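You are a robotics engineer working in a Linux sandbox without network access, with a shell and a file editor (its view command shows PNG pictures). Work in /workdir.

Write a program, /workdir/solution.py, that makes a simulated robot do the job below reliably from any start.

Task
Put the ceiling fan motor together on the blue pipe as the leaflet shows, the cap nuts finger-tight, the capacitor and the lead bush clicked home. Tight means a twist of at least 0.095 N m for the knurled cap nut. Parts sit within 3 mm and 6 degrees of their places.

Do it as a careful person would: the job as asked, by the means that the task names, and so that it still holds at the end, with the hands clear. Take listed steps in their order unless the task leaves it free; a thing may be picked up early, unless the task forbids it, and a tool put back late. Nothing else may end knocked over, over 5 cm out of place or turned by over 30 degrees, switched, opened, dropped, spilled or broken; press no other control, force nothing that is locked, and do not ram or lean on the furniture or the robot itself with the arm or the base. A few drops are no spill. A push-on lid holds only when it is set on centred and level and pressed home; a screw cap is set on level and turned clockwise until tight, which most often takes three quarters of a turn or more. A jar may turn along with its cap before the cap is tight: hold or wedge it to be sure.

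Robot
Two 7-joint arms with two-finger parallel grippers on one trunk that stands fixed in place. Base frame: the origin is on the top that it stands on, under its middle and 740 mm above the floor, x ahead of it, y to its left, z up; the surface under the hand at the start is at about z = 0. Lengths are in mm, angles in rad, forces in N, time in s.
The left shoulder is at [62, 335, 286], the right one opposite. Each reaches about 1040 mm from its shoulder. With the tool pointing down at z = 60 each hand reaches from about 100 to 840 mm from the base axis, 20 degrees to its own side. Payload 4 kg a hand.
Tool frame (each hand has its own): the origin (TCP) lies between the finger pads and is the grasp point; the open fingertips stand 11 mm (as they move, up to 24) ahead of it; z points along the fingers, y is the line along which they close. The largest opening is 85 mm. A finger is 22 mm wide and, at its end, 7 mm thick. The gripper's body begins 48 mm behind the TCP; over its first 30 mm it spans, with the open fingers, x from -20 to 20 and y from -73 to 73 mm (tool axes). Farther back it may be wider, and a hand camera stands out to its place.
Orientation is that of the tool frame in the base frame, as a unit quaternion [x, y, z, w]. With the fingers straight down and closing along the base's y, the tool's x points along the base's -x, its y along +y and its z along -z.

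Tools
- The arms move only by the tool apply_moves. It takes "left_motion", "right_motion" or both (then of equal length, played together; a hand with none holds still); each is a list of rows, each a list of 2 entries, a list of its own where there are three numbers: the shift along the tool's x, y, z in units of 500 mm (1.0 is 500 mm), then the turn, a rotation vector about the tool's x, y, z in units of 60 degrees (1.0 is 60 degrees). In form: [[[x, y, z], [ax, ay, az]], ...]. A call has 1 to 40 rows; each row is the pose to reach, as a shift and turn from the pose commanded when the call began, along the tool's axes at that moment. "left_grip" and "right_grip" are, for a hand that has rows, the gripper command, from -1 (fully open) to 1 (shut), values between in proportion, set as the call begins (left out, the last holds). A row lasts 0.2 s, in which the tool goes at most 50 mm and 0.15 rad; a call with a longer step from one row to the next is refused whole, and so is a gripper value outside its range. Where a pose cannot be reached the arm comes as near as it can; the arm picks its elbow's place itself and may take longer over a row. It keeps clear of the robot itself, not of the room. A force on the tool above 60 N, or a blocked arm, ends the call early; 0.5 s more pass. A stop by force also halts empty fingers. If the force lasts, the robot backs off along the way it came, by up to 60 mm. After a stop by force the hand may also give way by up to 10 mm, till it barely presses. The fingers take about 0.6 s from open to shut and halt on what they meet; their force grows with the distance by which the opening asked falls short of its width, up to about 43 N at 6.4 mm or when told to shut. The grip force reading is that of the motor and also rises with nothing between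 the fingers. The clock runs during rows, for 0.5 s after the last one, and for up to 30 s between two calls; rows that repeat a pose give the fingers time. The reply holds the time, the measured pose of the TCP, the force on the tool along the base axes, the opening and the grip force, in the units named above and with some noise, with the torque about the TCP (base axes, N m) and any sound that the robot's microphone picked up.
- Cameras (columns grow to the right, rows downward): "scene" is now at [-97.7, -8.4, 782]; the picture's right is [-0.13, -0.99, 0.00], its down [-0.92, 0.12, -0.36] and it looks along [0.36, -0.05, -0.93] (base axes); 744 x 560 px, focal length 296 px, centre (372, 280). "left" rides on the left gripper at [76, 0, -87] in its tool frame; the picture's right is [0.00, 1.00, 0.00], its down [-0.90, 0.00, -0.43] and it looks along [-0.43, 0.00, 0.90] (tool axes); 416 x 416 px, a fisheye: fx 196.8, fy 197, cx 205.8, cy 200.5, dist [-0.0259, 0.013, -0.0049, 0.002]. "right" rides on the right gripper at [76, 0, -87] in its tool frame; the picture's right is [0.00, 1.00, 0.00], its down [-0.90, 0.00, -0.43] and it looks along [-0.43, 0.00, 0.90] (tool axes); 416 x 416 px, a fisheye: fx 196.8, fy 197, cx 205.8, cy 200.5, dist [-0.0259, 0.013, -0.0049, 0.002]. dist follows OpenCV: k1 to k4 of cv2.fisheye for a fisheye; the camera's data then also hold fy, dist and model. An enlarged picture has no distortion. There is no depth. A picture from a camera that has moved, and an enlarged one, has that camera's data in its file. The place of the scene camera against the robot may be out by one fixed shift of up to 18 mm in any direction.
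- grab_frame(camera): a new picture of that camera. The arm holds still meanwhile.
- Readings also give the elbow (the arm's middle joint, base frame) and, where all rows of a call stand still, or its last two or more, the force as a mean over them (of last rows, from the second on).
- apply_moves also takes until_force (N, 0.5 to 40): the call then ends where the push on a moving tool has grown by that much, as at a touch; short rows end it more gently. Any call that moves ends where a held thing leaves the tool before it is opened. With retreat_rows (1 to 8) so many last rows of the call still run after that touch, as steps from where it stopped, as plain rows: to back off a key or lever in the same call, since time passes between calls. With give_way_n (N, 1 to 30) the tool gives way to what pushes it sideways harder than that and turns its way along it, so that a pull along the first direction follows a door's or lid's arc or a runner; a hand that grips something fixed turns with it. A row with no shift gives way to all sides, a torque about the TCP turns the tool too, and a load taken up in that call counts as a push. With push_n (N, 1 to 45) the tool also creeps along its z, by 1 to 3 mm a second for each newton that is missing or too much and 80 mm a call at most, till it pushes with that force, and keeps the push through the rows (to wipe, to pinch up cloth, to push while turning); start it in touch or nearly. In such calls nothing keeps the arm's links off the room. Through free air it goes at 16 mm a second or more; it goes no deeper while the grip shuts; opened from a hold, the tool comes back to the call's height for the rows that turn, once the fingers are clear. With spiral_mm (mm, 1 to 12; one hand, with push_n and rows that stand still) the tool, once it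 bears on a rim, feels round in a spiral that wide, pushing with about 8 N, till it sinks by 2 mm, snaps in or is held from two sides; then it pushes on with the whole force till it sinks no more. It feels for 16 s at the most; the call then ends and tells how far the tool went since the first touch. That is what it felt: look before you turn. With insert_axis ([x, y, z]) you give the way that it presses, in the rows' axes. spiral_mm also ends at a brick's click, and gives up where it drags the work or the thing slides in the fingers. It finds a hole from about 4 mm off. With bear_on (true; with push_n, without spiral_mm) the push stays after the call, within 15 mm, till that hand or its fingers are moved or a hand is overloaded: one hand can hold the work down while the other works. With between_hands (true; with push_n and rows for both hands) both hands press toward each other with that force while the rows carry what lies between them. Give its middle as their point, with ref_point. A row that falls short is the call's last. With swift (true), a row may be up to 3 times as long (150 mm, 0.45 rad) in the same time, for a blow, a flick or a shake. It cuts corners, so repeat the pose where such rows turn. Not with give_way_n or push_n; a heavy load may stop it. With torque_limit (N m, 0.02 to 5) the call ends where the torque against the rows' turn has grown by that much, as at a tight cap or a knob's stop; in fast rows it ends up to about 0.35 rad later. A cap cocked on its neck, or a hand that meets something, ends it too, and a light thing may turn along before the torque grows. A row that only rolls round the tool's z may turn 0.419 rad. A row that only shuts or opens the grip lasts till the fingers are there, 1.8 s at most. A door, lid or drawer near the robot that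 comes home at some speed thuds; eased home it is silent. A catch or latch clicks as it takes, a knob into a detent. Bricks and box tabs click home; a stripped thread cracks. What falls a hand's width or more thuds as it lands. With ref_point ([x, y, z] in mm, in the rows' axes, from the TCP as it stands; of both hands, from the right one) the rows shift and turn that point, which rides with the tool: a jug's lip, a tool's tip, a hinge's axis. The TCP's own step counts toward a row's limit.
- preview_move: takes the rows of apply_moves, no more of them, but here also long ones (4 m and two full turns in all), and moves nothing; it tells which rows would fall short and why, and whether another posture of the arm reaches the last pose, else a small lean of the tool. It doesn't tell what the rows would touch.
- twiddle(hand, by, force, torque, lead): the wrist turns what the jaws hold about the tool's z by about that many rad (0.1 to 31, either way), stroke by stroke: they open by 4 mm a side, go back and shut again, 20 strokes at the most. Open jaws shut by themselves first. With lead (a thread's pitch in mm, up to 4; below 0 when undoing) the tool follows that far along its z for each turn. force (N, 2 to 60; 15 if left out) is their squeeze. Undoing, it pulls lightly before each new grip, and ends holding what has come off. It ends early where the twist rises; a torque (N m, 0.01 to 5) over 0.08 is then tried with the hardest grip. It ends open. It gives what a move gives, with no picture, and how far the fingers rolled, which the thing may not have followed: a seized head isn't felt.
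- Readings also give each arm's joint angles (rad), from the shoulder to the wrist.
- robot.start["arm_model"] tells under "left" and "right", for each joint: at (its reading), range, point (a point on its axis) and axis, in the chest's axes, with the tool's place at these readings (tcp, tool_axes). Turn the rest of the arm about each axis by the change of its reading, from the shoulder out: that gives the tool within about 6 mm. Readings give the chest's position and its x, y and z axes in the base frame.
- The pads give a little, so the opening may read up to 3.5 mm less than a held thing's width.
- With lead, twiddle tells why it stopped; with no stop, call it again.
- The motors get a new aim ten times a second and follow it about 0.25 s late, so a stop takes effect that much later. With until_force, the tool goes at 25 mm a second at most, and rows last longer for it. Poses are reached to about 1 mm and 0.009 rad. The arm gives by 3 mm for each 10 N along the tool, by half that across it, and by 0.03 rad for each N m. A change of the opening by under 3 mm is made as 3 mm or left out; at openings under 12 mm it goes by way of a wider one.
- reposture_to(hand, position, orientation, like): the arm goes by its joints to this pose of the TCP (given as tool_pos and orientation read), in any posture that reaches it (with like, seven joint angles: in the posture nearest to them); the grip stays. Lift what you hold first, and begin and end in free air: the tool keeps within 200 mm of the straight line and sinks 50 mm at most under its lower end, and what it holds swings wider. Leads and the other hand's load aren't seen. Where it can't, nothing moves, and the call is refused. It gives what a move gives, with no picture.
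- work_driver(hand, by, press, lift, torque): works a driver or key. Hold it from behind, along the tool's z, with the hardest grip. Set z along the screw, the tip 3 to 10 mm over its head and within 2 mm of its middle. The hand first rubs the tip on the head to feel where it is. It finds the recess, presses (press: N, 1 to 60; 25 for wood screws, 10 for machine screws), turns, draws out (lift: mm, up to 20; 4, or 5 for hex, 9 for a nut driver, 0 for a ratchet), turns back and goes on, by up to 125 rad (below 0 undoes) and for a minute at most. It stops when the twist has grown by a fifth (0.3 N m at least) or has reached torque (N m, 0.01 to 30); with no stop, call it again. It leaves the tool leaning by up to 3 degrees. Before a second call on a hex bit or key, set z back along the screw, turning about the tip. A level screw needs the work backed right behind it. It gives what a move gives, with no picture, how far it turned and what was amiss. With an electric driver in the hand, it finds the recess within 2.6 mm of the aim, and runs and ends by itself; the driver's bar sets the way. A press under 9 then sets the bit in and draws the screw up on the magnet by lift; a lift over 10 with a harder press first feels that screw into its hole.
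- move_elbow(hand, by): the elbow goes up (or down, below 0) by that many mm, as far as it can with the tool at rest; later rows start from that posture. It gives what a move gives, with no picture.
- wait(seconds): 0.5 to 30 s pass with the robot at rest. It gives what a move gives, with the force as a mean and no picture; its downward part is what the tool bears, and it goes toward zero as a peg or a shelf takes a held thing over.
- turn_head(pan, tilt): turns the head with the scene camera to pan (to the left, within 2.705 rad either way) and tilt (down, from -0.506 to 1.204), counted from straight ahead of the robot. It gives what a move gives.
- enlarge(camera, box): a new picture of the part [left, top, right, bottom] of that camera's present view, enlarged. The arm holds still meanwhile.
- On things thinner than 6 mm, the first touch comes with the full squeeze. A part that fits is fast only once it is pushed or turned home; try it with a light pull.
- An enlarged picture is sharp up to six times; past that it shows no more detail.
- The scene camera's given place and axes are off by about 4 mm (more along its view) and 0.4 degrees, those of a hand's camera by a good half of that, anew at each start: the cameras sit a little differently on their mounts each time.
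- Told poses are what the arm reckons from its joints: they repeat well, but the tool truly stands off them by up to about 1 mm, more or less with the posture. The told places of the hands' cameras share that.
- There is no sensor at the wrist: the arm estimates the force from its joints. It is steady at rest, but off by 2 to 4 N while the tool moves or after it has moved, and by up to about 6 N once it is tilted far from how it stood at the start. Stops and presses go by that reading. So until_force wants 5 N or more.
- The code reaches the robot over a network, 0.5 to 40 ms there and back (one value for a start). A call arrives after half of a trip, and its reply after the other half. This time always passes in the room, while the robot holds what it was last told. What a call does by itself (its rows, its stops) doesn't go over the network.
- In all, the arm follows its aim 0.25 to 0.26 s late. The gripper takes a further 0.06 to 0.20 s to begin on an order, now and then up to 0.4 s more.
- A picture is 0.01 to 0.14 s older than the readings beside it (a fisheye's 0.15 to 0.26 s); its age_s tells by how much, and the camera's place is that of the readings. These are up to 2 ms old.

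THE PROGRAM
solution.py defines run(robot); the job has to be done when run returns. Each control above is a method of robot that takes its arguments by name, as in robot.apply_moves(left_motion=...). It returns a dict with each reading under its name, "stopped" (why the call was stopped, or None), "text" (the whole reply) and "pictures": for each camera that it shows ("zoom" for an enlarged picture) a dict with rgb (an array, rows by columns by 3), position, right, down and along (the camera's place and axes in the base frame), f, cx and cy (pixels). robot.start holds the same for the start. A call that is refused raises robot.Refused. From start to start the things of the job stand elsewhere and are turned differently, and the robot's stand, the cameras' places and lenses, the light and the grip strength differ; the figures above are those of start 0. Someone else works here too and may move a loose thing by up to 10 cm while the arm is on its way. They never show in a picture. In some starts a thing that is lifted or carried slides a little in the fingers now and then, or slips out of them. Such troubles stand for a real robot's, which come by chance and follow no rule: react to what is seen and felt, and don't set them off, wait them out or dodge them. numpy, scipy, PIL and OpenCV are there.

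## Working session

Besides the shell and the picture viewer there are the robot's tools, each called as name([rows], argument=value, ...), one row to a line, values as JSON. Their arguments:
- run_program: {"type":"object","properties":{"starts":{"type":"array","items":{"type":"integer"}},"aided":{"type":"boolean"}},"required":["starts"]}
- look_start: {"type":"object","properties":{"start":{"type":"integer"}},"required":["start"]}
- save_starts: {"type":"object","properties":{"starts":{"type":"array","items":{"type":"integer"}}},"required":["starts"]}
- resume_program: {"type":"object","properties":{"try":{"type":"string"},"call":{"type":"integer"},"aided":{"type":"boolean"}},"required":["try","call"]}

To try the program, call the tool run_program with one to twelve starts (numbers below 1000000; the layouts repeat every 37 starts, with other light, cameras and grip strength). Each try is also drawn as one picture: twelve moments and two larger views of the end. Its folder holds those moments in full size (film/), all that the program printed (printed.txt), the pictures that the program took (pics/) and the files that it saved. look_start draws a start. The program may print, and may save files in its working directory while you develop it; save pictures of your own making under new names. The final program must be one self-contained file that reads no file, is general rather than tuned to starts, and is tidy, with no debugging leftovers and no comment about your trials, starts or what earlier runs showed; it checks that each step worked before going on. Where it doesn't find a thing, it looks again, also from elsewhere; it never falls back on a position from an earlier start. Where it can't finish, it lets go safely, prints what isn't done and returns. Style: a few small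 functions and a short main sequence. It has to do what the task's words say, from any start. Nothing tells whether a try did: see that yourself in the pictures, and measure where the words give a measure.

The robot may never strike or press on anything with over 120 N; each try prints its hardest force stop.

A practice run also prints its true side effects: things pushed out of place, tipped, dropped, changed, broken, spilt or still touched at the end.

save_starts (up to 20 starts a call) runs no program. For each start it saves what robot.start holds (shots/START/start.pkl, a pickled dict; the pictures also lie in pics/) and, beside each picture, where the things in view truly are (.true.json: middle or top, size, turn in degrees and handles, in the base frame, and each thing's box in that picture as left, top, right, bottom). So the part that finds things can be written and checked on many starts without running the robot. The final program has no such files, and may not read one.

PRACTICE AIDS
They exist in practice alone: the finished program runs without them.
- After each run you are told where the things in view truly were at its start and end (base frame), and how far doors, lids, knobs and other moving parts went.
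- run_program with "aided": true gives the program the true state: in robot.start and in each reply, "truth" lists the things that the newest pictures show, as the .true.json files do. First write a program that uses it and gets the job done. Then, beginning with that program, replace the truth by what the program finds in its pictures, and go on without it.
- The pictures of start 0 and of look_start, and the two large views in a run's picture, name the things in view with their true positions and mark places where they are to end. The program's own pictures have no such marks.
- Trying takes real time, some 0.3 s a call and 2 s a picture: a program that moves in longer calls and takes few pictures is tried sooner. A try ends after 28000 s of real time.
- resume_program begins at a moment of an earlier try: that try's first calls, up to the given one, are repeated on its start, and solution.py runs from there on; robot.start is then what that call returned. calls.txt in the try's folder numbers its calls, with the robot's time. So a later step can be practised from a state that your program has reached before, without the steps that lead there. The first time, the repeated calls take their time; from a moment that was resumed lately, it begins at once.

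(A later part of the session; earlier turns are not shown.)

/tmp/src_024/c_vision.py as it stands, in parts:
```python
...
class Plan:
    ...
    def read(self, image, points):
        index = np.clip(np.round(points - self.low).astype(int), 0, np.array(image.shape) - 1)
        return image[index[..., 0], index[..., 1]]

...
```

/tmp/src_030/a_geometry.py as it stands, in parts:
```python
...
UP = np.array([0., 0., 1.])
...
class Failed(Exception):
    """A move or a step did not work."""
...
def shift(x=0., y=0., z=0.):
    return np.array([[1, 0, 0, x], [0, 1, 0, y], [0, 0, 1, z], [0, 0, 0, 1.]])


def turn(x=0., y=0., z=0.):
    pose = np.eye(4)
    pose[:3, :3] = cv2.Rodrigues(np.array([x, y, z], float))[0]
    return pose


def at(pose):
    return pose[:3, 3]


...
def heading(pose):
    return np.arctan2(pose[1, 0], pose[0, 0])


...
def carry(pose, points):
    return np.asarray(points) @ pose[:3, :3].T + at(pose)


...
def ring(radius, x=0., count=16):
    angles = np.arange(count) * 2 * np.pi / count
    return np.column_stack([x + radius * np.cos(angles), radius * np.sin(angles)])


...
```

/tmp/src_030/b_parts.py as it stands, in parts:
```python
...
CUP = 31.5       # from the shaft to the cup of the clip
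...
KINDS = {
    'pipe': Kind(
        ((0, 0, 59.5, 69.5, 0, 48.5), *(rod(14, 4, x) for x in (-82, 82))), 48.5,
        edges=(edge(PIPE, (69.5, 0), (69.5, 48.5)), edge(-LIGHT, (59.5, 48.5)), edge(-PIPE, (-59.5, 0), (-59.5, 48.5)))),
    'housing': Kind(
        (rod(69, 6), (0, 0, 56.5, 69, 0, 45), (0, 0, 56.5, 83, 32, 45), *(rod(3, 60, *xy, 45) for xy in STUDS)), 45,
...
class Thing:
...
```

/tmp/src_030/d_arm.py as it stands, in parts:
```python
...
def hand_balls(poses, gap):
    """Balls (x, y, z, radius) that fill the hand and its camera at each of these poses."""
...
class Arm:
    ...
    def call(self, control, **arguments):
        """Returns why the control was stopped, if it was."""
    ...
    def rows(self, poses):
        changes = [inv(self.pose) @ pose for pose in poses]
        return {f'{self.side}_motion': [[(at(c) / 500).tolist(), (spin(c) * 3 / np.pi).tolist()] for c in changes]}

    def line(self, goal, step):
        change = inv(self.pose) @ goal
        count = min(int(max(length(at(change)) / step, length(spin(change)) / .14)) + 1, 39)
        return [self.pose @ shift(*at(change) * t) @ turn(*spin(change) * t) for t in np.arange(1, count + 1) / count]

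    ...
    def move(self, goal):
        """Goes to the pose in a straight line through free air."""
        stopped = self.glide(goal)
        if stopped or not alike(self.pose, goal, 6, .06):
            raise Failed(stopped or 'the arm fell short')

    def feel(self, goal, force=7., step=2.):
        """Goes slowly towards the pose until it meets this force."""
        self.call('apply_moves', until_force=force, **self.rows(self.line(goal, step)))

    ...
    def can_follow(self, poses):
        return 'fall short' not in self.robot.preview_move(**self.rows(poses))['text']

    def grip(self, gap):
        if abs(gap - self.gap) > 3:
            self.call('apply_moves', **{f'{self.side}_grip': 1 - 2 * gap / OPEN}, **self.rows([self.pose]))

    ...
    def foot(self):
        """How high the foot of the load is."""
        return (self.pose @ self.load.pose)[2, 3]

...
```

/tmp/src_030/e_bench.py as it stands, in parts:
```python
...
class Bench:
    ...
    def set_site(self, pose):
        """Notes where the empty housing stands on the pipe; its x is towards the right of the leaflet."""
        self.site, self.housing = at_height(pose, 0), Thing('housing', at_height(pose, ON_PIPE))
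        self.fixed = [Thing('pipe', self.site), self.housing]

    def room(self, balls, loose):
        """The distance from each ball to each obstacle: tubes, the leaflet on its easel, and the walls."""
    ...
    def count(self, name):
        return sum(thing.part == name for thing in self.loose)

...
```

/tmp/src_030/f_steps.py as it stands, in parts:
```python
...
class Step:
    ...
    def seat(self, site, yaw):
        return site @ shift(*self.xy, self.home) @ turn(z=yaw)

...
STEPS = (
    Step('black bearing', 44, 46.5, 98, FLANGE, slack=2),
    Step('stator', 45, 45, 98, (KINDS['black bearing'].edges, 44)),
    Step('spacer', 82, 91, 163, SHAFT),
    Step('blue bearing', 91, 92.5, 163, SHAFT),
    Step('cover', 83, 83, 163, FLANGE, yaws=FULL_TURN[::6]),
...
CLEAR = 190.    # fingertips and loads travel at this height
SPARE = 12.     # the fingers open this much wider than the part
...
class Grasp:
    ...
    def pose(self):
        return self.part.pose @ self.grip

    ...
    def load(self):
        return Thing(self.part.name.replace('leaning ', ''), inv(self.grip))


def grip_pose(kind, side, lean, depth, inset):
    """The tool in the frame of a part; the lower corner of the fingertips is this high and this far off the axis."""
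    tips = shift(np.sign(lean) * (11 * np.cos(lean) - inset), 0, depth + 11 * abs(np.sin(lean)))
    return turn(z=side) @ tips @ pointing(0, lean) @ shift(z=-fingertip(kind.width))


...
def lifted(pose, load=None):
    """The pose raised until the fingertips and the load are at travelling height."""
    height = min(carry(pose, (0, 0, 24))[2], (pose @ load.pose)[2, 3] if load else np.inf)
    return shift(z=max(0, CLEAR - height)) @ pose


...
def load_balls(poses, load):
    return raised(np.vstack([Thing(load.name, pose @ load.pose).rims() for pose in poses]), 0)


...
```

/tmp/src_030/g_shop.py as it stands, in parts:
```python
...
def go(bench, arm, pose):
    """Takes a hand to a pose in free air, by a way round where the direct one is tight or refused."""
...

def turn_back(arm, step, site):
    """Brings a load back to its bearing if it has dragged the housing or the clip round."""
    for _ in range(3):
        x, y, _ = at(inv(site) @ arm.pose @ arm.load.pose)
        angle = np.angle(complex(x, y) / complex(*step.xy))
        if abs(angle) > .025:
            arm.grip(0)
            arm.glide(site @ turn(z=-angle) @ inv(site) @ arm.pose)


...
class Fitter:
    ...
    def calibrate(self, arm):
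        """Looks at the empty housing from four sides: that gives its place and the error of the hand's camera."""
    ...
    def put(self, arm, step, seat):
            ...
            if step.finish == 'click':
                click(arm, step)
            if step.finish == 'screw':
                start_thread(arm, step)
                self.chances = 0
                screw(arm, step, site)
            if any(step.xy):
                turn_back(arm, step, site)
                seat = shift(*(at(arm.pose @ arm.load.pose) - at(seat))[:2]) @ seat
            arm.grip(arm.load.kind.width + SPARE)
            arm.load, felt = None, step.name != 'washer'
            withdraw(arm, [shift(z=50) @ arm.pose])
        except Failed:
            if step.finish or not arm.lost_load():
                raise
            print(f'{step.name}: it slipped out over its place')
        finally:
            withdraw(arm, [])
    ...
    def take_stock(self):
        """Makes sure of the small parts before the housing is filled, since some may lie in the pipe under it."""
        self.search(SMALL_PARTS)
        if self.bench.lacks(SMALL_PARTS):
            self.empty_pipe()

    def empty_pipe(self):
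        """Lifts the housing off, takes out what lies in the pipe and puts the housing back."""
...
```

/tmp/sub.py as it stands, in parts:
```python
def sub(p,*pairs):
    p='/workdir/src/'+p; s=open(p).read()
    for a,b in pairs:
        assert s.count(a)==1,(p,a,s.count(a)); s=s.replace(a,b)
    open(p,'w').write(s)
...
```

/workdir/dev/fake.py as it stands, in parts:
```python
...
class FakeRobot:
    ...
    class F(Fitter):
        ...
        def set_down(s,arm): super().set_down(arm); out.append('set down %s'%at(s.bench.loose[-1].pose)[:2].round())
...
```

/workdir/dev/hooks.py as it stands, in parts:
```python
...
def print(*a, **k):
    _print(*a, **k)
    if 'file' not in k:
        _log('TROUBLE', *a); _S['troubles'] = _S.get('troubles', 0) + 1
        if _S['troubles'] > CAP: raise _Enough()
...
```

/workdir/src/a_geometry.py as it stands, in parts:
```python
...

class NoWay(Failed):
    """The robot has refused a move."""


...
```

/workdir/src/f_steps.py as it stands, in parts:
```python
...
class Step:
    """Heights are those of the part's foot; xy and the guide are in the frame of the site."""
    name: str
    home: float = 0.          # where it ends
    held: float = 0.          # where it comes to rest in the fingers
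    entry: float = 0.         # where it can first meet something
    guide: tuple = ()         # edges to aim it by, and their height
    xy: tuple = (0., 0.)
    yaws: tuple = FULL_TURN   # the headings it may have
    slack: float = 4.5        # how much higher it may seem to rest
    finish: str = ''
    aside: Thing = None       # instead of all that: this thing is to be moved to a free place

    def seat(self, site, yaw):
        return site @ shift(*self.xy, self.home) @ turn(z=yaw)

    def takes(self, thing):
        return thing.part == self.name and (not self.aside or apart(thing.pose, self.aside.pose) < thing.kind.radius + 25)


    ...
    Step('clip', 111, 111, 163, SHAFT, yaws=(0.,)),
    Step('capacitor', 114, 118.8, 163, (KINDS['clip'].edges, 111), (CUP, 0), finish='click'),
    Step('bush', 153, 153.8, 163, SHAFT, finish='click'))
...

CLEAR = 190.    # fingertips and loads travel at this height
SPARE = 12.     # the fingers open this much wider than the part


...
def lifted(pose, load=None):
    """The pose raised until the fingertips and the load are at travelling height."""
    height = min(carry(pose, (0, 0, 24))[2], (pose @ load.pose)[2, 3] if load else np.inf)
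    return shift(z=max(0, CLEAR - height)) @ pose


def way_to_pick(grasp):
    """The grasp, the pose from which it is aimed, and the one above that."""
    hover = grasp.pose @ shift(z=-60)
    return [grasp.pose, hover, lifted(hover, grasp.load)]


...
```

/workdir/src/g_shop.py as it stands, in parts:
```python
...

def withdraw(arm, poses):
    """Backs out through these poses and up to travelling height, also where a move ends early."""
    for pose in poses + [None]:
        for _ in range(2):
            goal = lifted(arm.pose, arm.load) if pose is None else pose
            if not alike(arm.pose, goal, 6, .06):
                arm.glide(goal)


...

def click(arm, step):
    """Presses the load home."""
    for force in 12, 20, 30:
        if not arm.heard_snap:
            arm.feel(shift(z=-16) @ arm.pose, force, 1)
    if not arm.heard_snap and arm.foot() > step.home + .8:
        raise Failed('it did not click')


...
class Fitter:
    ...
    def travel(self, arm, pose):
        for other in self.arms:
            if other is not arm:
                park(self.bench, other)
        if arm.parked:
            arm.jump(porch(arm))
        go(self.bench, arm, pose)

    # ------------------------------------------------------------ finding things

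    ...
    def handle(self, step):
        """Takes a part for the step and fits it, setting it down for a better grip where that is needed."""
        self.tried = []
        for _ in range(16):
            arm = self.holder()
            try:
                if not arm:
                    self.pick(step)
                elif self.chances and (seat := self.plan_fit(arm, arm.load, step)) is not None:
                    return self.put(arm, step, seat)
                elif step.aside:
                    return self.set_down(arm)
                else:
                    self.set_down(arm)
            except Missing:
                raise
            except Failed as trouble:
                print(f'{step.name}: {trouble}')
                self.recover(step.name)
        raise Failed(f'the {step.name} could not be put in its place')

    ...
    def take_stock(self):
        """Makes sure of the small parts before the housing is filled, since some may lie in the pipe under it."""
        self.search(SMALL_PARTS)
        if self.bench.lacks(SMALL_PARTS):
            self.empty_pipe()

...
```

```bash
cd /workdir; cat /tmp/sub.py; cat > /tmp/e1.py <<'EOF'
exec(open('/tmp/sub.py').read())
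sub('a_geometry', ('''class NoWay(Failed):''', '''class Stuck(Failed):
    """A part is in its place but will not go home."""


class NoWay(Failed):'''))
sub('f_steps',
 ('''    slack: float = 4.5        # how much higher it may seem to rest
''', '''    slack: float = 4.5        # how much higher it may seem to rest
    sag: float = 0.           # how far its seat tilts outwards when it is pressed
'''),
 ('''shift(*self.xy, self.home) @ turn(z=yaw)''', '''shift(*self.xy, self.home) @ turn(y=self.sag) @ turn(z=yaw)'''),
 ('''(CUP, 0), finish='click')''', '''(CUP, 0), sag=.07, finish='click')'''),
 ('''CLEAR = 190.    # fingertips and loads travel at this height
''', '''CLEAR = 190.    # fingertips and loads travel at this height
LOW = 80.       # but for the housing, which must not fall far
'''),
 ('''max(0, CLEAR - height)) @ pose''', '''max(0, (LOW if load and load.name == 'housing' else CLEAR) - height)) @ pose'''),
 ('''lifted(hover, grasp.load)]''', '''lifted(lifted(hover), grasp.load)]'''))
sub('g_shop',
 ('''def withdraw(arm, poses):''', '''def haul(bench, arm, pose):
    """Carries the load low and straight to a pose, or over the top where that way is not open."""
    passed = arm.line(pose, 20)
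    balls = np.vstack([hand_balls(passed, arm.gap), load_balls(passed, arm.load)])
    if bench.room(balls, bench.loose).min() < 6 or not arm.can_follow(passed):
        withdraw(arm, [lifted(arm.pose)])
        go(bench, arm, lifted(pose))
    arm.move(pose)


def withdraw(arm, poses):'''),
 ('''def click(arm, step):
    """Presses the load home."""
    for force in 12, 20, 30:
        if not arm.heard_snap:
            arm.feel(shift(z=-16) @ arm.pose, force, 1)
    if not arm.heard_snap and arm.foot() > step.home + .8:
        raise Failed('it did not click')
''', '''def click(arm, site):
    """Presses the load until it is heard to snap, and rocks it under the push if it binds."""
    for force in 12, 20, 30:
        if not arm.heard_snap:
            arm.feel(shift(z=-16) @ arm.pose, force, 1)
    start, pivot = arm.pose, shift(*carry(arm.pose @ arm.load.pose, 4 * UP)) @ turn(z=heading(site))
    for force, (outwards, sideways) in product((16, 30), ring(.045, count=6)):
        if not arm.heard_snap:
            goal = pivot @ turn(sideways, outwards) @ inv(pivot) @ start
            arm.call('apply_moves', push_n=force, **arm.rows(arm.line(goal, 1) + [goal] * 4))
    if not arm.heard_snap:
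        name, arm.load = arm.load.name, None
        arm.grip(KINDS[name].width + SPARE)
        raise Stuck(f'the {name} did not click home')
'''),
 ('''        go(self.bench, arm, pose)

    # ---''', '''        (haul if arm.load and arm.load.name == 'housing' else go)(self.bench, arm, pose)

    # ---'''),
 ('''click(arm, step)
            if step.finish''', '''click(arm, site)
            if step.finish'''),
 ('''            except Missing:
                raise
            except Failed as trouble:
                print(f'{step.name}''', '''            except (Missing, Stuck):
                raise
            except Failed as trouble:
                print(f'{step.name}'''))
EOF
python3 /tmp/e1.py; diff -r /tmp/src_030 src | grep -c '^[<>]'; grep -n "Step(" src/*.py | head -20; sed -n 1,80p dev/fake.py
```

```text
def sub(p,*pairs):
    p='/workdir/src/'+p; s=open(p).read()
    for a,b in pairs:
        assert s.count(a)==1,(p,a,s.count(a)); s=s.replace(a,b)
    open(p,'w').write(s)
def cut(p,a,b):
    s=open('/workdir/src/'+p).read(); i=s.index(a); return s[i:s.index(b,i)]
0
src/f_steps.py:25:HOUSING = Step('housing', ON_PIPE, ON_PIPE, 49, (KINDS['pipe'].edges, 0), yaws=(0.,))
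src/f_steps.py:27:    Step('black bearing', 44, 46.5, 98, FLANGE, slack=2),
src/f_steps.py:28:    Step('stator', 45, 45, 98, (KINDS['black bearing'].edges, 44)),
src/f_steps.py:29:    Step('spacer', 82, 91, 163, SHAFT),
src/f_steps.py:30:    Step('blue bearing', 91, 92.5, 163, SHAFT),
src/f_steps.py:31:    Step('cover', 83, 83, 163, FLANGE, yaws=FULL_TURN[::6]),
src/f_steps.py:32:    *(Step('washer', 86.6, 91, 98, ((end,), ON_PIPE), xy) for xy, end in zip(STUDS, STUD_ENDS)),
src/f_steps.py:33:    *(Step('nut', 90, 96, 98, ((end,), ON_PIPE), xy, slack=8, finish='screw') for xy, end in zip(STUDS, STUD_ENDS)),
src/f_steps.py:34:    Step('clip', 111, 111, 163, SHAFT, yaws=(0.,)),
src/f_steps.py:35:    Step('capacitor', 114, 118.8, 163, (KINDS['clip'].edges, 111), (CUP, 0), finish='click'),
src/f_steps.py:36:    Step('bush', 153, 153.8, 163, SHAFT, finish='click'))
src/g_shop.py:559:            self.handle(Step(thing.part, aside=thing))
exec(open('/workdir/dev/lib.py').read())
import os, io, contextlib, traceback
RealPlan=Plan; DEBUG=os.environ.get('DEBUG')
class Refused(Exception): pass
def truth_things(truth):
    out=[]
    for t in truth:
        n=NAMES.get(t['name']) or {'stator rest':'rest'}.get(t['name'])
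        if not n: continue
        c=np.array(t['centre']); y=np.radians(t['yaw'])
        if n=='clip': p=shift(*c[:2])@turn(z=y)@shift(-19)
        elif n=='stator': n='leaning stator'; p=shift(*c[:2])
        elif n=='washer': p=shift(*c[:2])@turn(z=y)
        elif n=='housing': continue
        else: p=shift(*c[:2])@turn(z=y)
        out.append(Thing(n,p))
    W=[t for t in out if t.name=='washer']
    if W: out.append(Thing('rail',shift(*np.mean([at(w.pose) for w in W],0))@turn(z=heading(W[0].pose))))
    return out
class FakeRobot:
    Refused=Refused
    def __init__(s,start,world):
        s.st=pickle.load(open(f'/workdir/shots/{start}/start.pkl','rb')); s.world=world; s.log=[]; s.pose={}; s.gap={}; s.lens={}
        for a in 'left','right':
            p=shift(*s.st[a+'_tool_pos']); p[:3,:3]=Rotation.from_quat(s.st[a+'_orientation']).as_matrix(); s.pose[a]=p; s.gap[a]=85.
            s.lens[a]=carried_view(inv(p),s.st['pictures'][a])
    def reply(s,stopped=None,text='',**k):
        r={'stopped':stopped,'text':text,**k}
        for a in s.pose:
            r[a+'_tool_pos']=at(s.pose[a]).copy(); r[a+'_orientation']=Rotation.from_matrix(s.pose[a][:3,:3]).as_quat(); r[a+'_finger_gap']=s.gap[a]
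        return r
    def step_width(s): return KINDS[s.step.name].width+2
    def wait(s,seconds): return s.reply()
    def turn_head(s,pan,tilt): return s.reply()
    def view(s,camera): return s.st['pictures']['scene'] if camera=='scene' else carried_view(s.pose[camera],s.lens[camera])
    def grab_frame(s,camera): s.log.append('pic'); return {'pictures':{camera:s.view(camera)}}
    def enlarge(s,camera,box):
        s.log.append('pic')
        assert box[2]>box[0]+5 and box[3]>box[1]+5, box
        return {'pictures':{'zoom':s.view(camera)}}
    def reposture_to(s,hand,position,orientation,like=None):
        p=shift(*position); p[:3,:3]=Rotation.from_quat(orientation).as_matrix(); s.pose[hand]=p; s.log.append('jump'); return s.reply()
    def preview_move(s,**k): return {'text':'every row is in reach'}
    def twiddle(s,hand,by,force,lead,torque=None):
        s.turns=getattr(s,'turns',0)+1; s.pose[hand]=shift(z=-1.5)@s.pose[hand]; s.gap[hand]=20; return s.reply(None if s.turns%3 else 'the twist at the wrist rose to the torque asked for')
    def apply_moves(s,until_force=None,push_n=None,spiral_mm=None,insert_axis=None,**k):
        a='left' if 'left_motion' in k else 'right'; rows=k[a+'_motion']; assert 1<=len(rows)<=40; s.log.append('move')
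        prev=np.eye(4)
        for sh,ro in rows:
            c=shift(*np.array(sh)*500)@turn(*np.array(ro)*np.pi/3); d=inv(prev)@c; prev=c
            assert length(at(d))<=50 and length(spin(d))<=(.419 if abs(spin(d)[:2]).max()+length(at(d))<1e-6 else .15),(at(d),spin(d))
        s.pose[a]=s.pose[a]@(np.eye(4) if until_force==8 and 6.5<length(at(c))<7.5 else c); text=''
        arm=next((x for x in s.fitter.arms if x.side==a),None)
        if until_force and arm.load:
            floor=(s.step.held if s.gap[a]<s.step_width() else 0) if apart(s.pose[a]@arm.load.pose,s.fitter.bench.site)<90 else 0
            if until_force>10: floor=s.step.home; text='heard: snap'
            foot=(s.pose[a]@arm.load.pose)[2,3]
            if foot<floor: s.pose[a]=shift(z=floor-foot)@s.pose[a]
        if a+'_grip' in k:
            assert -1<=k[a+'_grip']<=1
            s.gap[a]=(1-k[a+'_grip'])/2*85
            if s.gap[a]<1 and arm.load: s.gap[a]=arm.load.kind.width-1.5
            elif s.gap[a]<1:
                near=min((t for t in s.world if t.name not in('rail','rest')),key=lambda t:apart(t.pose,s.pose[a])+100*(not t.name.endswith(s.step.name)))
                s.world.remove(near); s.gap[a]=near.kind.width-1.5; DEBUG and print('grip',s.step.name,near.name,at(near.pose),at(s.pose[a]))
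            elif arm.load and apart(s.pose[a]@arm.load.pose,s.fitter.bench.housing.pose)>90:
                p=s.pose[a]@arm.load.pose; s.world.append(Thing(arm.load.name,shift(*at(p)[:2])@turn(z=heading(p))))
        return s.reply(text=text)
def trial(start):
    global Plan, tumbled, shows_dark_end, refine, fit, turned_to_studs, tilted_stator
    d=pickle.load(open(f'/workdir/runs/015_start{start}/data.pkl','rb')); t0=time.time()
    real=RealPlan(d['tiles']+[d['cam']],(-200,-750),(1000,800)); world=truth_things(d['truth']); rb=FakeRobot(start,world); out=[]
    world+=[Thing(n,shift(x,y)) for n,x,y in {0:[('nut',300,-41)],9:[('spacer',395,88)]}.get(start,[])]
    class FakePlan(RealPlan):
        def __init__(s,views,low,high): s.eye,s.low,s.high=views[0]['position'],np.array(low),np.array(high)
        def share_at(s,colour,thing,points): return (colour=="seen")*(abs(at(thing.pose)[:2]-(s.low+s.high)/2).max()<170-thing.kind.radius)
        def covered(s,places): return np.ones(len(places),bool)
        def slide(s,xy,a,b): return xy
        def table(s): return real.table()
        def clearance(s,p): return real.clearance(p)Traceback (most recent call last):
  File "/tmp/e1.py", line 2, in <module>
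    sub('a_geometry', ('''class NoWay(Failed):''', '''class Stuck(Failed):
    ~~~^^^^^^^^^^^^^^^^^^^^^^^^^^^^^^^^^^^^^^^^^^^^^^^^^^^^^^^^^^^^^^^^^^^
        """A part is in its place but will not go home."""
        ^^^^^^^^^^^^^^^^^^^^^^^^^^^^^^^^^^^^^^^^^^^^^^^^^^
    
    
    
    
    class NoWay(Failed):'''))
    ^^^^^^^^^^^^^^^^^^^^^^^^^
  File "<string>", line 2, in sub
FileNotFoundError: [Errno 2] No such file or directory: '/workdir/src/a_geometry'
```

```bash
cd /workdir; sed -i "s/sub('a_geometry'/sub('a_geometry.py'/; s/sub('f_steps'/sub('f_steps.py'/; s/sub('g_shop'/sub('g_shop.py'/" /tmp/e1.py; python3 /tmp/e1.py && diff -r /tmp/src_030 src | grep -c '^[<>]'; ./build.sh final; (timeout 250 env OMP_NUM_THREADS=1 python3 dev/fake.py 0 2>&1 | tail -12 | cut -c1-250) & (timeout 250 env OMP_NUM_THREADS=1 python3 dev/fake.py 3 2>&1 | tail -12 | cut -c1-250); wait; sed -n 80,140p dev/fake.py
```

```text
45
1758 solution.py
  cover           1.0s j3 m15 p6 r pick cover lean 0 swing 0.9 
  washer          0.8s j3 m15 p5 r pick washer lean 0 swing 1.3 
  washer          0.9s j3 m15 p5 r pick washer lean 0 swing 1.2 
  washer          0.6s j2 m16 p5 r pick washer lean 0 swing 1.2 
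  washer          0.4s j3 m15 p5 r pick washer lean 0 swing 1.3 
  nut             1.3s j3 m19 p5 r pick nut lean 0 swing 1.1 
  nut             2.2s j5 m20 p5 l pick nut lean 0 swing 0.0 
  nut             2.4s j3 m19 p5 l pick nut lean 0 swing -1.0 
  nut             2.7s j9 m32 p7 r pick nut lean 20 swing 1.3; set down [205.  -2.]; r pick nut lean 0 swing 1.2 
  clip            0.2s j3 m15 p5 r pick clip lean 0 swing 0.7 
  capacitor       2.4s j8 m27 p7 r pick lying capacitor lean 25 swing -0.5; set down [330. 273.]; r pick capacitor lean 0 swing 1.2 
  bush            1.4s j5 m16 p5 l pick bush lean 0 swing -1.2 
  File "/workdir/dev/fake.py", line 97, in handle
    def handle(s,step): rb.step=step; super().handle(step)
                                      ~~~~~~~~~~~~~~^^^^^^
  File "/workdir/src/g_shop.py", line 560, in handle
    self.pick(step)
    ~~~~~~~~~^^^^^^
  File "/workdir/src/g_shop.py", line 430, in pick
    grasp = self.sight(step)
  File "/workdir/src/g_shop.py", line 425, in sight
    raise Missing(f'no {step.name} was found where it can be taken')
Missing: no housing was found where it can be taken
['look 404,23 l(447,23)', 'look 374,-186 l(358,-158)', 'look 124,-366 l(161,-344)', 'look 134,353 l(171,375)', 'look 194,-456 r(231,-477)', 'look 204,443 l(241,465)', 'look 424,-86 l(408,-58)', 'look 104,-526 r(187,-526)', 'look 104,503 l(187,504)', 
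        def clearance(s,p): return real.clearance(p)
        def find(s,kind,around=80):
            if kind is LEAFLET: return real.find(kind)
            return [(.9,t.pose.copy()) for t in world if t.kind is kind and t.name!='housing' and (abs(at(t.pose)[:2]-(s.low+s.high)/2)<140).all()]
    Plan=FakePlan
    shows_dark_end=lambda *a:True
    tumbled=lambda views,thing:thing.pose
    refine=lambda views,pose,*a:(pose,.9)
    fit=lambda model,spread,reach:(model(np.zeros(len(spread))) and np.zeros(len(spread)),.9)
    turned_to_studs=lambda views,pose,*a:pose@turn(z=.1)
    tilted_stator=lambda views,pose:pose@turn(.3 if start==9 else 0)
    class F(Fitter):
        def table_plan(s):
            for arm in s.arms: park(s.bench,arm)
            s.head=d['cam']; out.append('SURVEY'); return real
        def look_into(s,p,arms=None):
            super().look_into(p,arms); a=s.at_work(); arms or out.append('look %d,%d %s(%d,%d)'%(*p[0,:2],a.side[0],*at(a.pose)[:2]))
        def handle(s,step): rb.step=step; super().handle(step)
        def take_over(s,g):
            out.append(f'{g.arm.side[0]} pick {g.thing.name} lean {np.degrees(np.arccos(-g.pose[2,2])):.0f}'+' EDGE'*(not g.firm)+' swing %.1f'%g.arm.joints_for(g.pose)[0]); super().take_over(g)
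        def set_down(s,arm): super().set_down(arm); out.append('set down %s'%at(s.bench.loose[-1].pose)[:2].round())
    f=F(rb); rb.fitter=f; lines=[]
    try:
        f.prepare(); world.append(Thing('housing',f.bench.housing.pose)); lines.append(f'== {start} prepare {time.time()-t0:.0f}s jumps {rb.log.count("jump")} unseen {len(f.bench.unseen)} '+', '.join(t.name+('' if any(w.name==t.name and apart(w.pose,t.pose)<35 for w in world) else '(FALSE %d,%d)'%tuple(at(t.pose)[:2])) for t in f.bench.loose if not any(w.name==t.name and apart(w.pose,t.pose)<35 for w in world))+' missing: '+', '.join(w.name for w in world if w.name!='housing' and not any(w.name==t.name and apart(w.pose,t.pose)<35 for t in f.bench.loose)))
        out.clear(); t1=time.time(); f.take_stock(); lines.append(f'  stock {time.time()-t1:5.1f}s '+'; '.join(out))
        for step in STEPS:
            if not any(w.name.endswith(step.name) for w in world): lines.append('  (no %s)'%step.name); continue
            rb.step=step; t1=time.time(); out.clear(); rb.log.clear(); buf=io.StringIO()
            try:
                with contextlib.redirect_stdout(buf): f.install(step)
            finally: lines.append(f'  {step.name:14s}{time.time()-t1:5.1f}s j{rb.log.count("jump")} m{rb.log.count("move")} p{rb.log.count("pic")} '+'; '.join(out)[:200]+' '+buf.getvalue().replace('\n',' / ')[:200])
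        f.stand_clear()
    except Exception: lines.append(traceback.format_exc()[-600:]+str(out))
    return '\n'.join(lines)
if __name__=='__main__':
    from multiprocessing import Pool
    for l in Pool(2).imap(trial,[int(a) for a in sys.argv[1:]]): print(l,flush=True)
```

```bash
cd /workdir; cat > /tmp/fk2.py <<'EOF'
src=open('/workdir/dev/fake.py').read()
src=src.replace("t.name!='housing' and (abs","(t.name!='housing' or t.pose[2,3]<10) and (abs")
src=src.replace("f.take_stock()","f.empty_pipe()").replace("for step in STEPS:","for step in STEPS[:0]:")
src=src.replace("        def set_down(s,arm)","        def calibrate(s,arm):\n            if s.bench.loose: s.bench.set_site(s.bench.site)\n            else: super().calibrate(arm)\n        def set_down(s,arm)")
src=src.replace("    f=F(rb);","""    global haul
    _h=haul
    def haul(bench,arm,pose):
        n=rb.log.count('jump'); a=at(arm.pose).round(); _h(bench,arm,pose); out.append('HAUL %s->%s %s'%(a,at(pose).round(),'LOW' if n==rb.log.count('jump') else 'HIGH'))
    f=F(rb);""").replace("    return '\\n'.join(lines)","    haul=_h\n    return '\\n'.join(lines[1:])")
exec(src)
EOF
timeout 500 env OMP_NUM_THREADS=1 python3 /tmp/fk2.py 0 2 5 8 9 10 12 15 16 2>&1 | sed 's/look [^;]*; //g' | cut -c1-420
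```

```text
  stock   5.8s l pick housing lean 0 swing -0.9; HAUL [336. -13. 127.]->[584. 344. 109.] LOW; set down [584. 344.]; l pick nut lean 20 EDGE swing -0.7; set down [259.  94.]; l pick housing lean 0 swing 0.0; HAUL [584. 344. 109.]->[ 356. -109.  109.] HIGH
multiprocessing.pool.RemoteTraceback: 
"""
Traceback (most recent call last):
  File "<string>", line 71, in trial
FileNotFoundError: [Errno 2] No such file or directory: '/workdir/runs/015_start2/data.pkl'
"""

The above exception was the direct cause of the following exception:

Traceback (most recent call last):
  File "/tmp/fk2.py", line 10, in <module>
    exec(src)
    ~~~~^^^^^
  File "<string>", line 124, in <module>
FileNotFoundError: [Errno 2] No such file or directory: '/workdir/runs/015_start2/data.pkl'
```

```bash
cd /workdir; ls -d runs/015_* | tr '\n' ' '; timeout 500 env OMP_NUM_THREADS=1 python3 /tmp/fk2.py $(ls -d runs/015_* | sed 's/.*start//') 2>&1 | sed 's/look [^;]*; //g; s/lean [0-9]* //g; s/swing [-0-9.]*//g' | cut -c1-330
```

```text
runs/015_start0 runs/015_start1 runs/015_start12 runs/015_start13 runs/015_start16 runs/015_start17 runs/015_start3 runs/015_start4 runs/015_start5 runs/015_start6 runs/015_start7 runs/015_start9   stock   6.6s l pick housing ; HAUL [336. -13. 127.]->[584. 344. 109.] LOW; set down [584. 344.]; l pick nut EDGE ; set down [259.  94.]; l pick housing ; HAUL [584. 344. 109.]->[ 356. -109.  109.] HIGH
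  stock   1.8s r pick housing ; HAUL [375.  95. 127.]->[ 600. -240.  109.] HIGH; set down [ 600. -240.]; r pick housing ; HAUL [ 600. -240.  109.]->[301.  30. 109.] HIGH
  stock   2.2s l pick housing ; HAUL [384.  84. 127.]->[ 205. -211.  109.] LOW; set down [ 205. -211.]; l pick housing ; HAUL [ 205. -211.  109.]->[330.   2. 109.] LOW
  stock   2.1s r pick housing ; HAUL [268.  90. 127.]->[ 517. -372.  109.] LOW; set down [ 517. -372.]; r pick housing ; HAUL [ 517. -372.  109.]->[187. 144. 109.] LOW
  stock   2.1s r pick housing ; HAUL [539. -46. 127.]->[421. 241. 109.] LOW; set down [421. 241.]; l pick housing ; HAUL [421. 241. 109.]->[ 582. -134.  109.] LOW
  stock   2.0s r pick housing ; HAUL [323. 147. 127.]->[ 542. -302.  109.] LOW; set down [ 542. -302.]; r pick housing ; HAUL [ 542. -302.  109.]->[367.  59. 109.] LOW
  stock   1.8s l pick housing ; HAUL [381. -12. 127.]->[630. 323. 109.] LOW; set down [630. 323.]; l pick housing ; HAUL [630. 323. 109.]->[293. -56. 109.] LOW
  stock   2.1s l pick housing ; HAUL [387.  45. 127.]->[383. 475. 109.] LOW; set down [383. 475.]; l pick housing ; HAUL [383. 475. 109.]->[355. -48. 109.] LOW
  stock   2.3s l pick housing ; HAUL [341. 138. 127.]->[585. 471. 109.] LOW; set down [585. 471.]; l pick housing ; HAUL [585. 471. 109.]->[267.  73. 109.] LOW
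  stock   2.1s r pick housing ; HAUL [331. -43. 127.]->[ 556. -434.  109.] LOW; set down [ 556. -434.]; r pick housing ; HAUL [ 556. -434.  109.]->[244. -86. 109.] LOW
  stock   1.9s l pick housing ; HAUL [381.  87. 127.]->[405. 549. 109.] LOW; set down [405. 549.]; l pick housing ; HAUL [405. 549. 109.]->[350.  -5. 109.] LOW
  stock   4.8s l pick housing ; HAUL [384. 101. 127.]->[630. 504. 109.] LOW; set down [630. 504.]; l pick spacer ; set down [255.  29.]; l pick housing ; HAUL [630. 504. 109.]->[310.  36. 109.] LOW
```

```bash
cd /workdir; cat > /tmp/e2.py <<'EOF'
exec(open('/tmp/sub.py').read())
sub('g_shop.py',
 ('''def click(arm, site):''', '''def click(arm, site):'''),
 ('''arm.feel(shift(z=-16) @ arm.pose, force, 1)''', '''arm.feel(shift(z=-10 - force / 2) @ arm.pose, force, 1)'''),
 ('''def turn_back(arm, step, site):''', '''def straighten(arm, site):
    """Sets the load upright, turning it about the shaft at the height of its foot."""
    hub = shift(*at(site)[:2], arm.foot())
    arm.glide(hub @ turn(*np.cross((arm.pose @ arm.load.pose)[:3, 2], UP)) @ inv(hub) @ arm.pose)


def turn_back(arm, step, site):'''),
 ('''                click(arm, site)
''', '''                click(arm, site)
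                straighten(arm, site)
'''),
 ('''                seat = shift(*(at(arm.pose @ arm.load.pose) - at(seat))[:2]) @ seat
''', '''                seat = shift(*at(arm.pose @ arm.load.pose)[:2], step.home) @ turn(z=heading(seat))
'''))
EOF
python3 /tmp/e2.py; cat > /tmp/t5.py <<'EOF'
exec(open('/workdir/dev/lib.py').read())
site=shift(300,50)@turn(z=-np.pi/2); step=STEPS[14]; seat=step.seat(site,1.)
print('axis',seat[:3,2].round(3),'foot',at(seat))
class A:
    heard_snap=False
    def __init__(s): s.load=Thing('capacitor',inv(grip_pose(KINDS['capacitor'],.5,0,26,0))); s.pose=seat@inv(s.load.pose); s.side='left'; s.n=0
    foot=Arm.foot; rows=Arm.rows; line=Arm.line
    def feel(s,*a): pass
    def glide(s,g): s.pose=g
    def grip(s,g): print('grip',g)
    def call(s,c,push_n,left_motion):
        sh,ro=left_motion[-1]; s.pose=s.pose@shift(*np.array(sh)*500)@turn(*np.array(ro)*np.pi/3); p=s.pose@s.load.pose; print(push_n,len(left_motion),at(p).round(1),p[:3,2].round(3)); s.n+=1; s.heard_snap=s.n==N
N=2; a=A(); click(a,site); straighten(a,site); p=a.pose@a.load.pose; print(at(p).round(1),p[:3,2].round(3))
N=99
try: click(A(),site)
except Stuck as e: print(e)
EOF
python3 /tmp/t5.py; ./build.sh final; timeout 250 env OMP_NUM_THREADS=1 python3 dev/fake.py 3 13 2>&1 | grep -E "==|clip|capac|bush|Error|File" | cut -c1-200; rm -rf /tmp/src_034; cp -r src /tmp/src_034; ./build.sh dev None 40
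```

```text
axis [ 0.   -0.07  1.  ] foot [300.   18.5 114. ]
16 7 [300.   18.7 114. ] [ 0.   -0.12  0.99]
16 7 [300.2  18.6 114. ] [-0.04 -0.09  0.99]
[300.2  18.7 116.9] [-0. -0.  1.]
16 7 [300.   18.7 114. ] [ 0.   -0.12  0.99]
16 7 [300.2  18.6 114. ] [-0.04 -0.09  0.99]
16 7 [300.2  18.4 114. ] [-0.04 -0.05  1.  ]
16 7 [300.   18.3 114. ] [ 0.   -0.03  1.  ]
16 7 [299.8  18.4 114. ] [ 0.04 -0.05  1.  ]
16 7 [299.8  18.6 114. ] [ 0.04 -0.09  0.99]
30 7 [300.   18.7 114. ] [ 0.   -0.12  0.99]
30 7 [300.2  18.6 114. ] [-0.04 -0.09  0.99]
30 7 [300.2  18.4 114. ] [-0.04 -0.05  1.  ]
30 7 [300.   18.3 114. ] [ 0.   -0.03  1.  ]
30 7 [299.8  18.4 114. ] [ 0.04 -0.05  1.  ]
30 7 [299.8  18.6 114. ] [ 0.04 -0.09  0.99]
grip 39.0
the capacitor did not click home
1765 solution.py
== 3 prepare 5s jumps 18 unseen 858 rest(FALSE 414,-207) missing: 
  clip            0.2s j3 m15 p5 r pick clip lean 0 swing 0.7 
  capacitor       2.3s j8 m28 p7 r pick lying capacitor lean 25 swing -0.5; set down [330. 273.]; r pick capacitor lean 0 swing 1.2 
  bush            1.3s j5 m17 p5 l pick bush lean 0 swing -1.2 
== 13 prepare 5s jumps 18 unseen 809 rest(FALSE 308,-106) missing: washer, nut
  clip            0.2s j3 m15 p5 r pick clip lean 10 swing 0.2 
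  capacitor       3.7s j14 m40 p8 l pick lying capacitor lean 0 swing -1.3; set down [417. 403.]; l pick lying capacitor lean 25 swing -0.2; set down [ 317. -247.]; l pick capacitor lean 0 swing -1.2 
  bush            3.2s j5 m29 p7 l pick bush lean 20 swing -1.7; set down [392. -72.]; l pick bush lean 0 swing -0.9 
1870 solution.py
```

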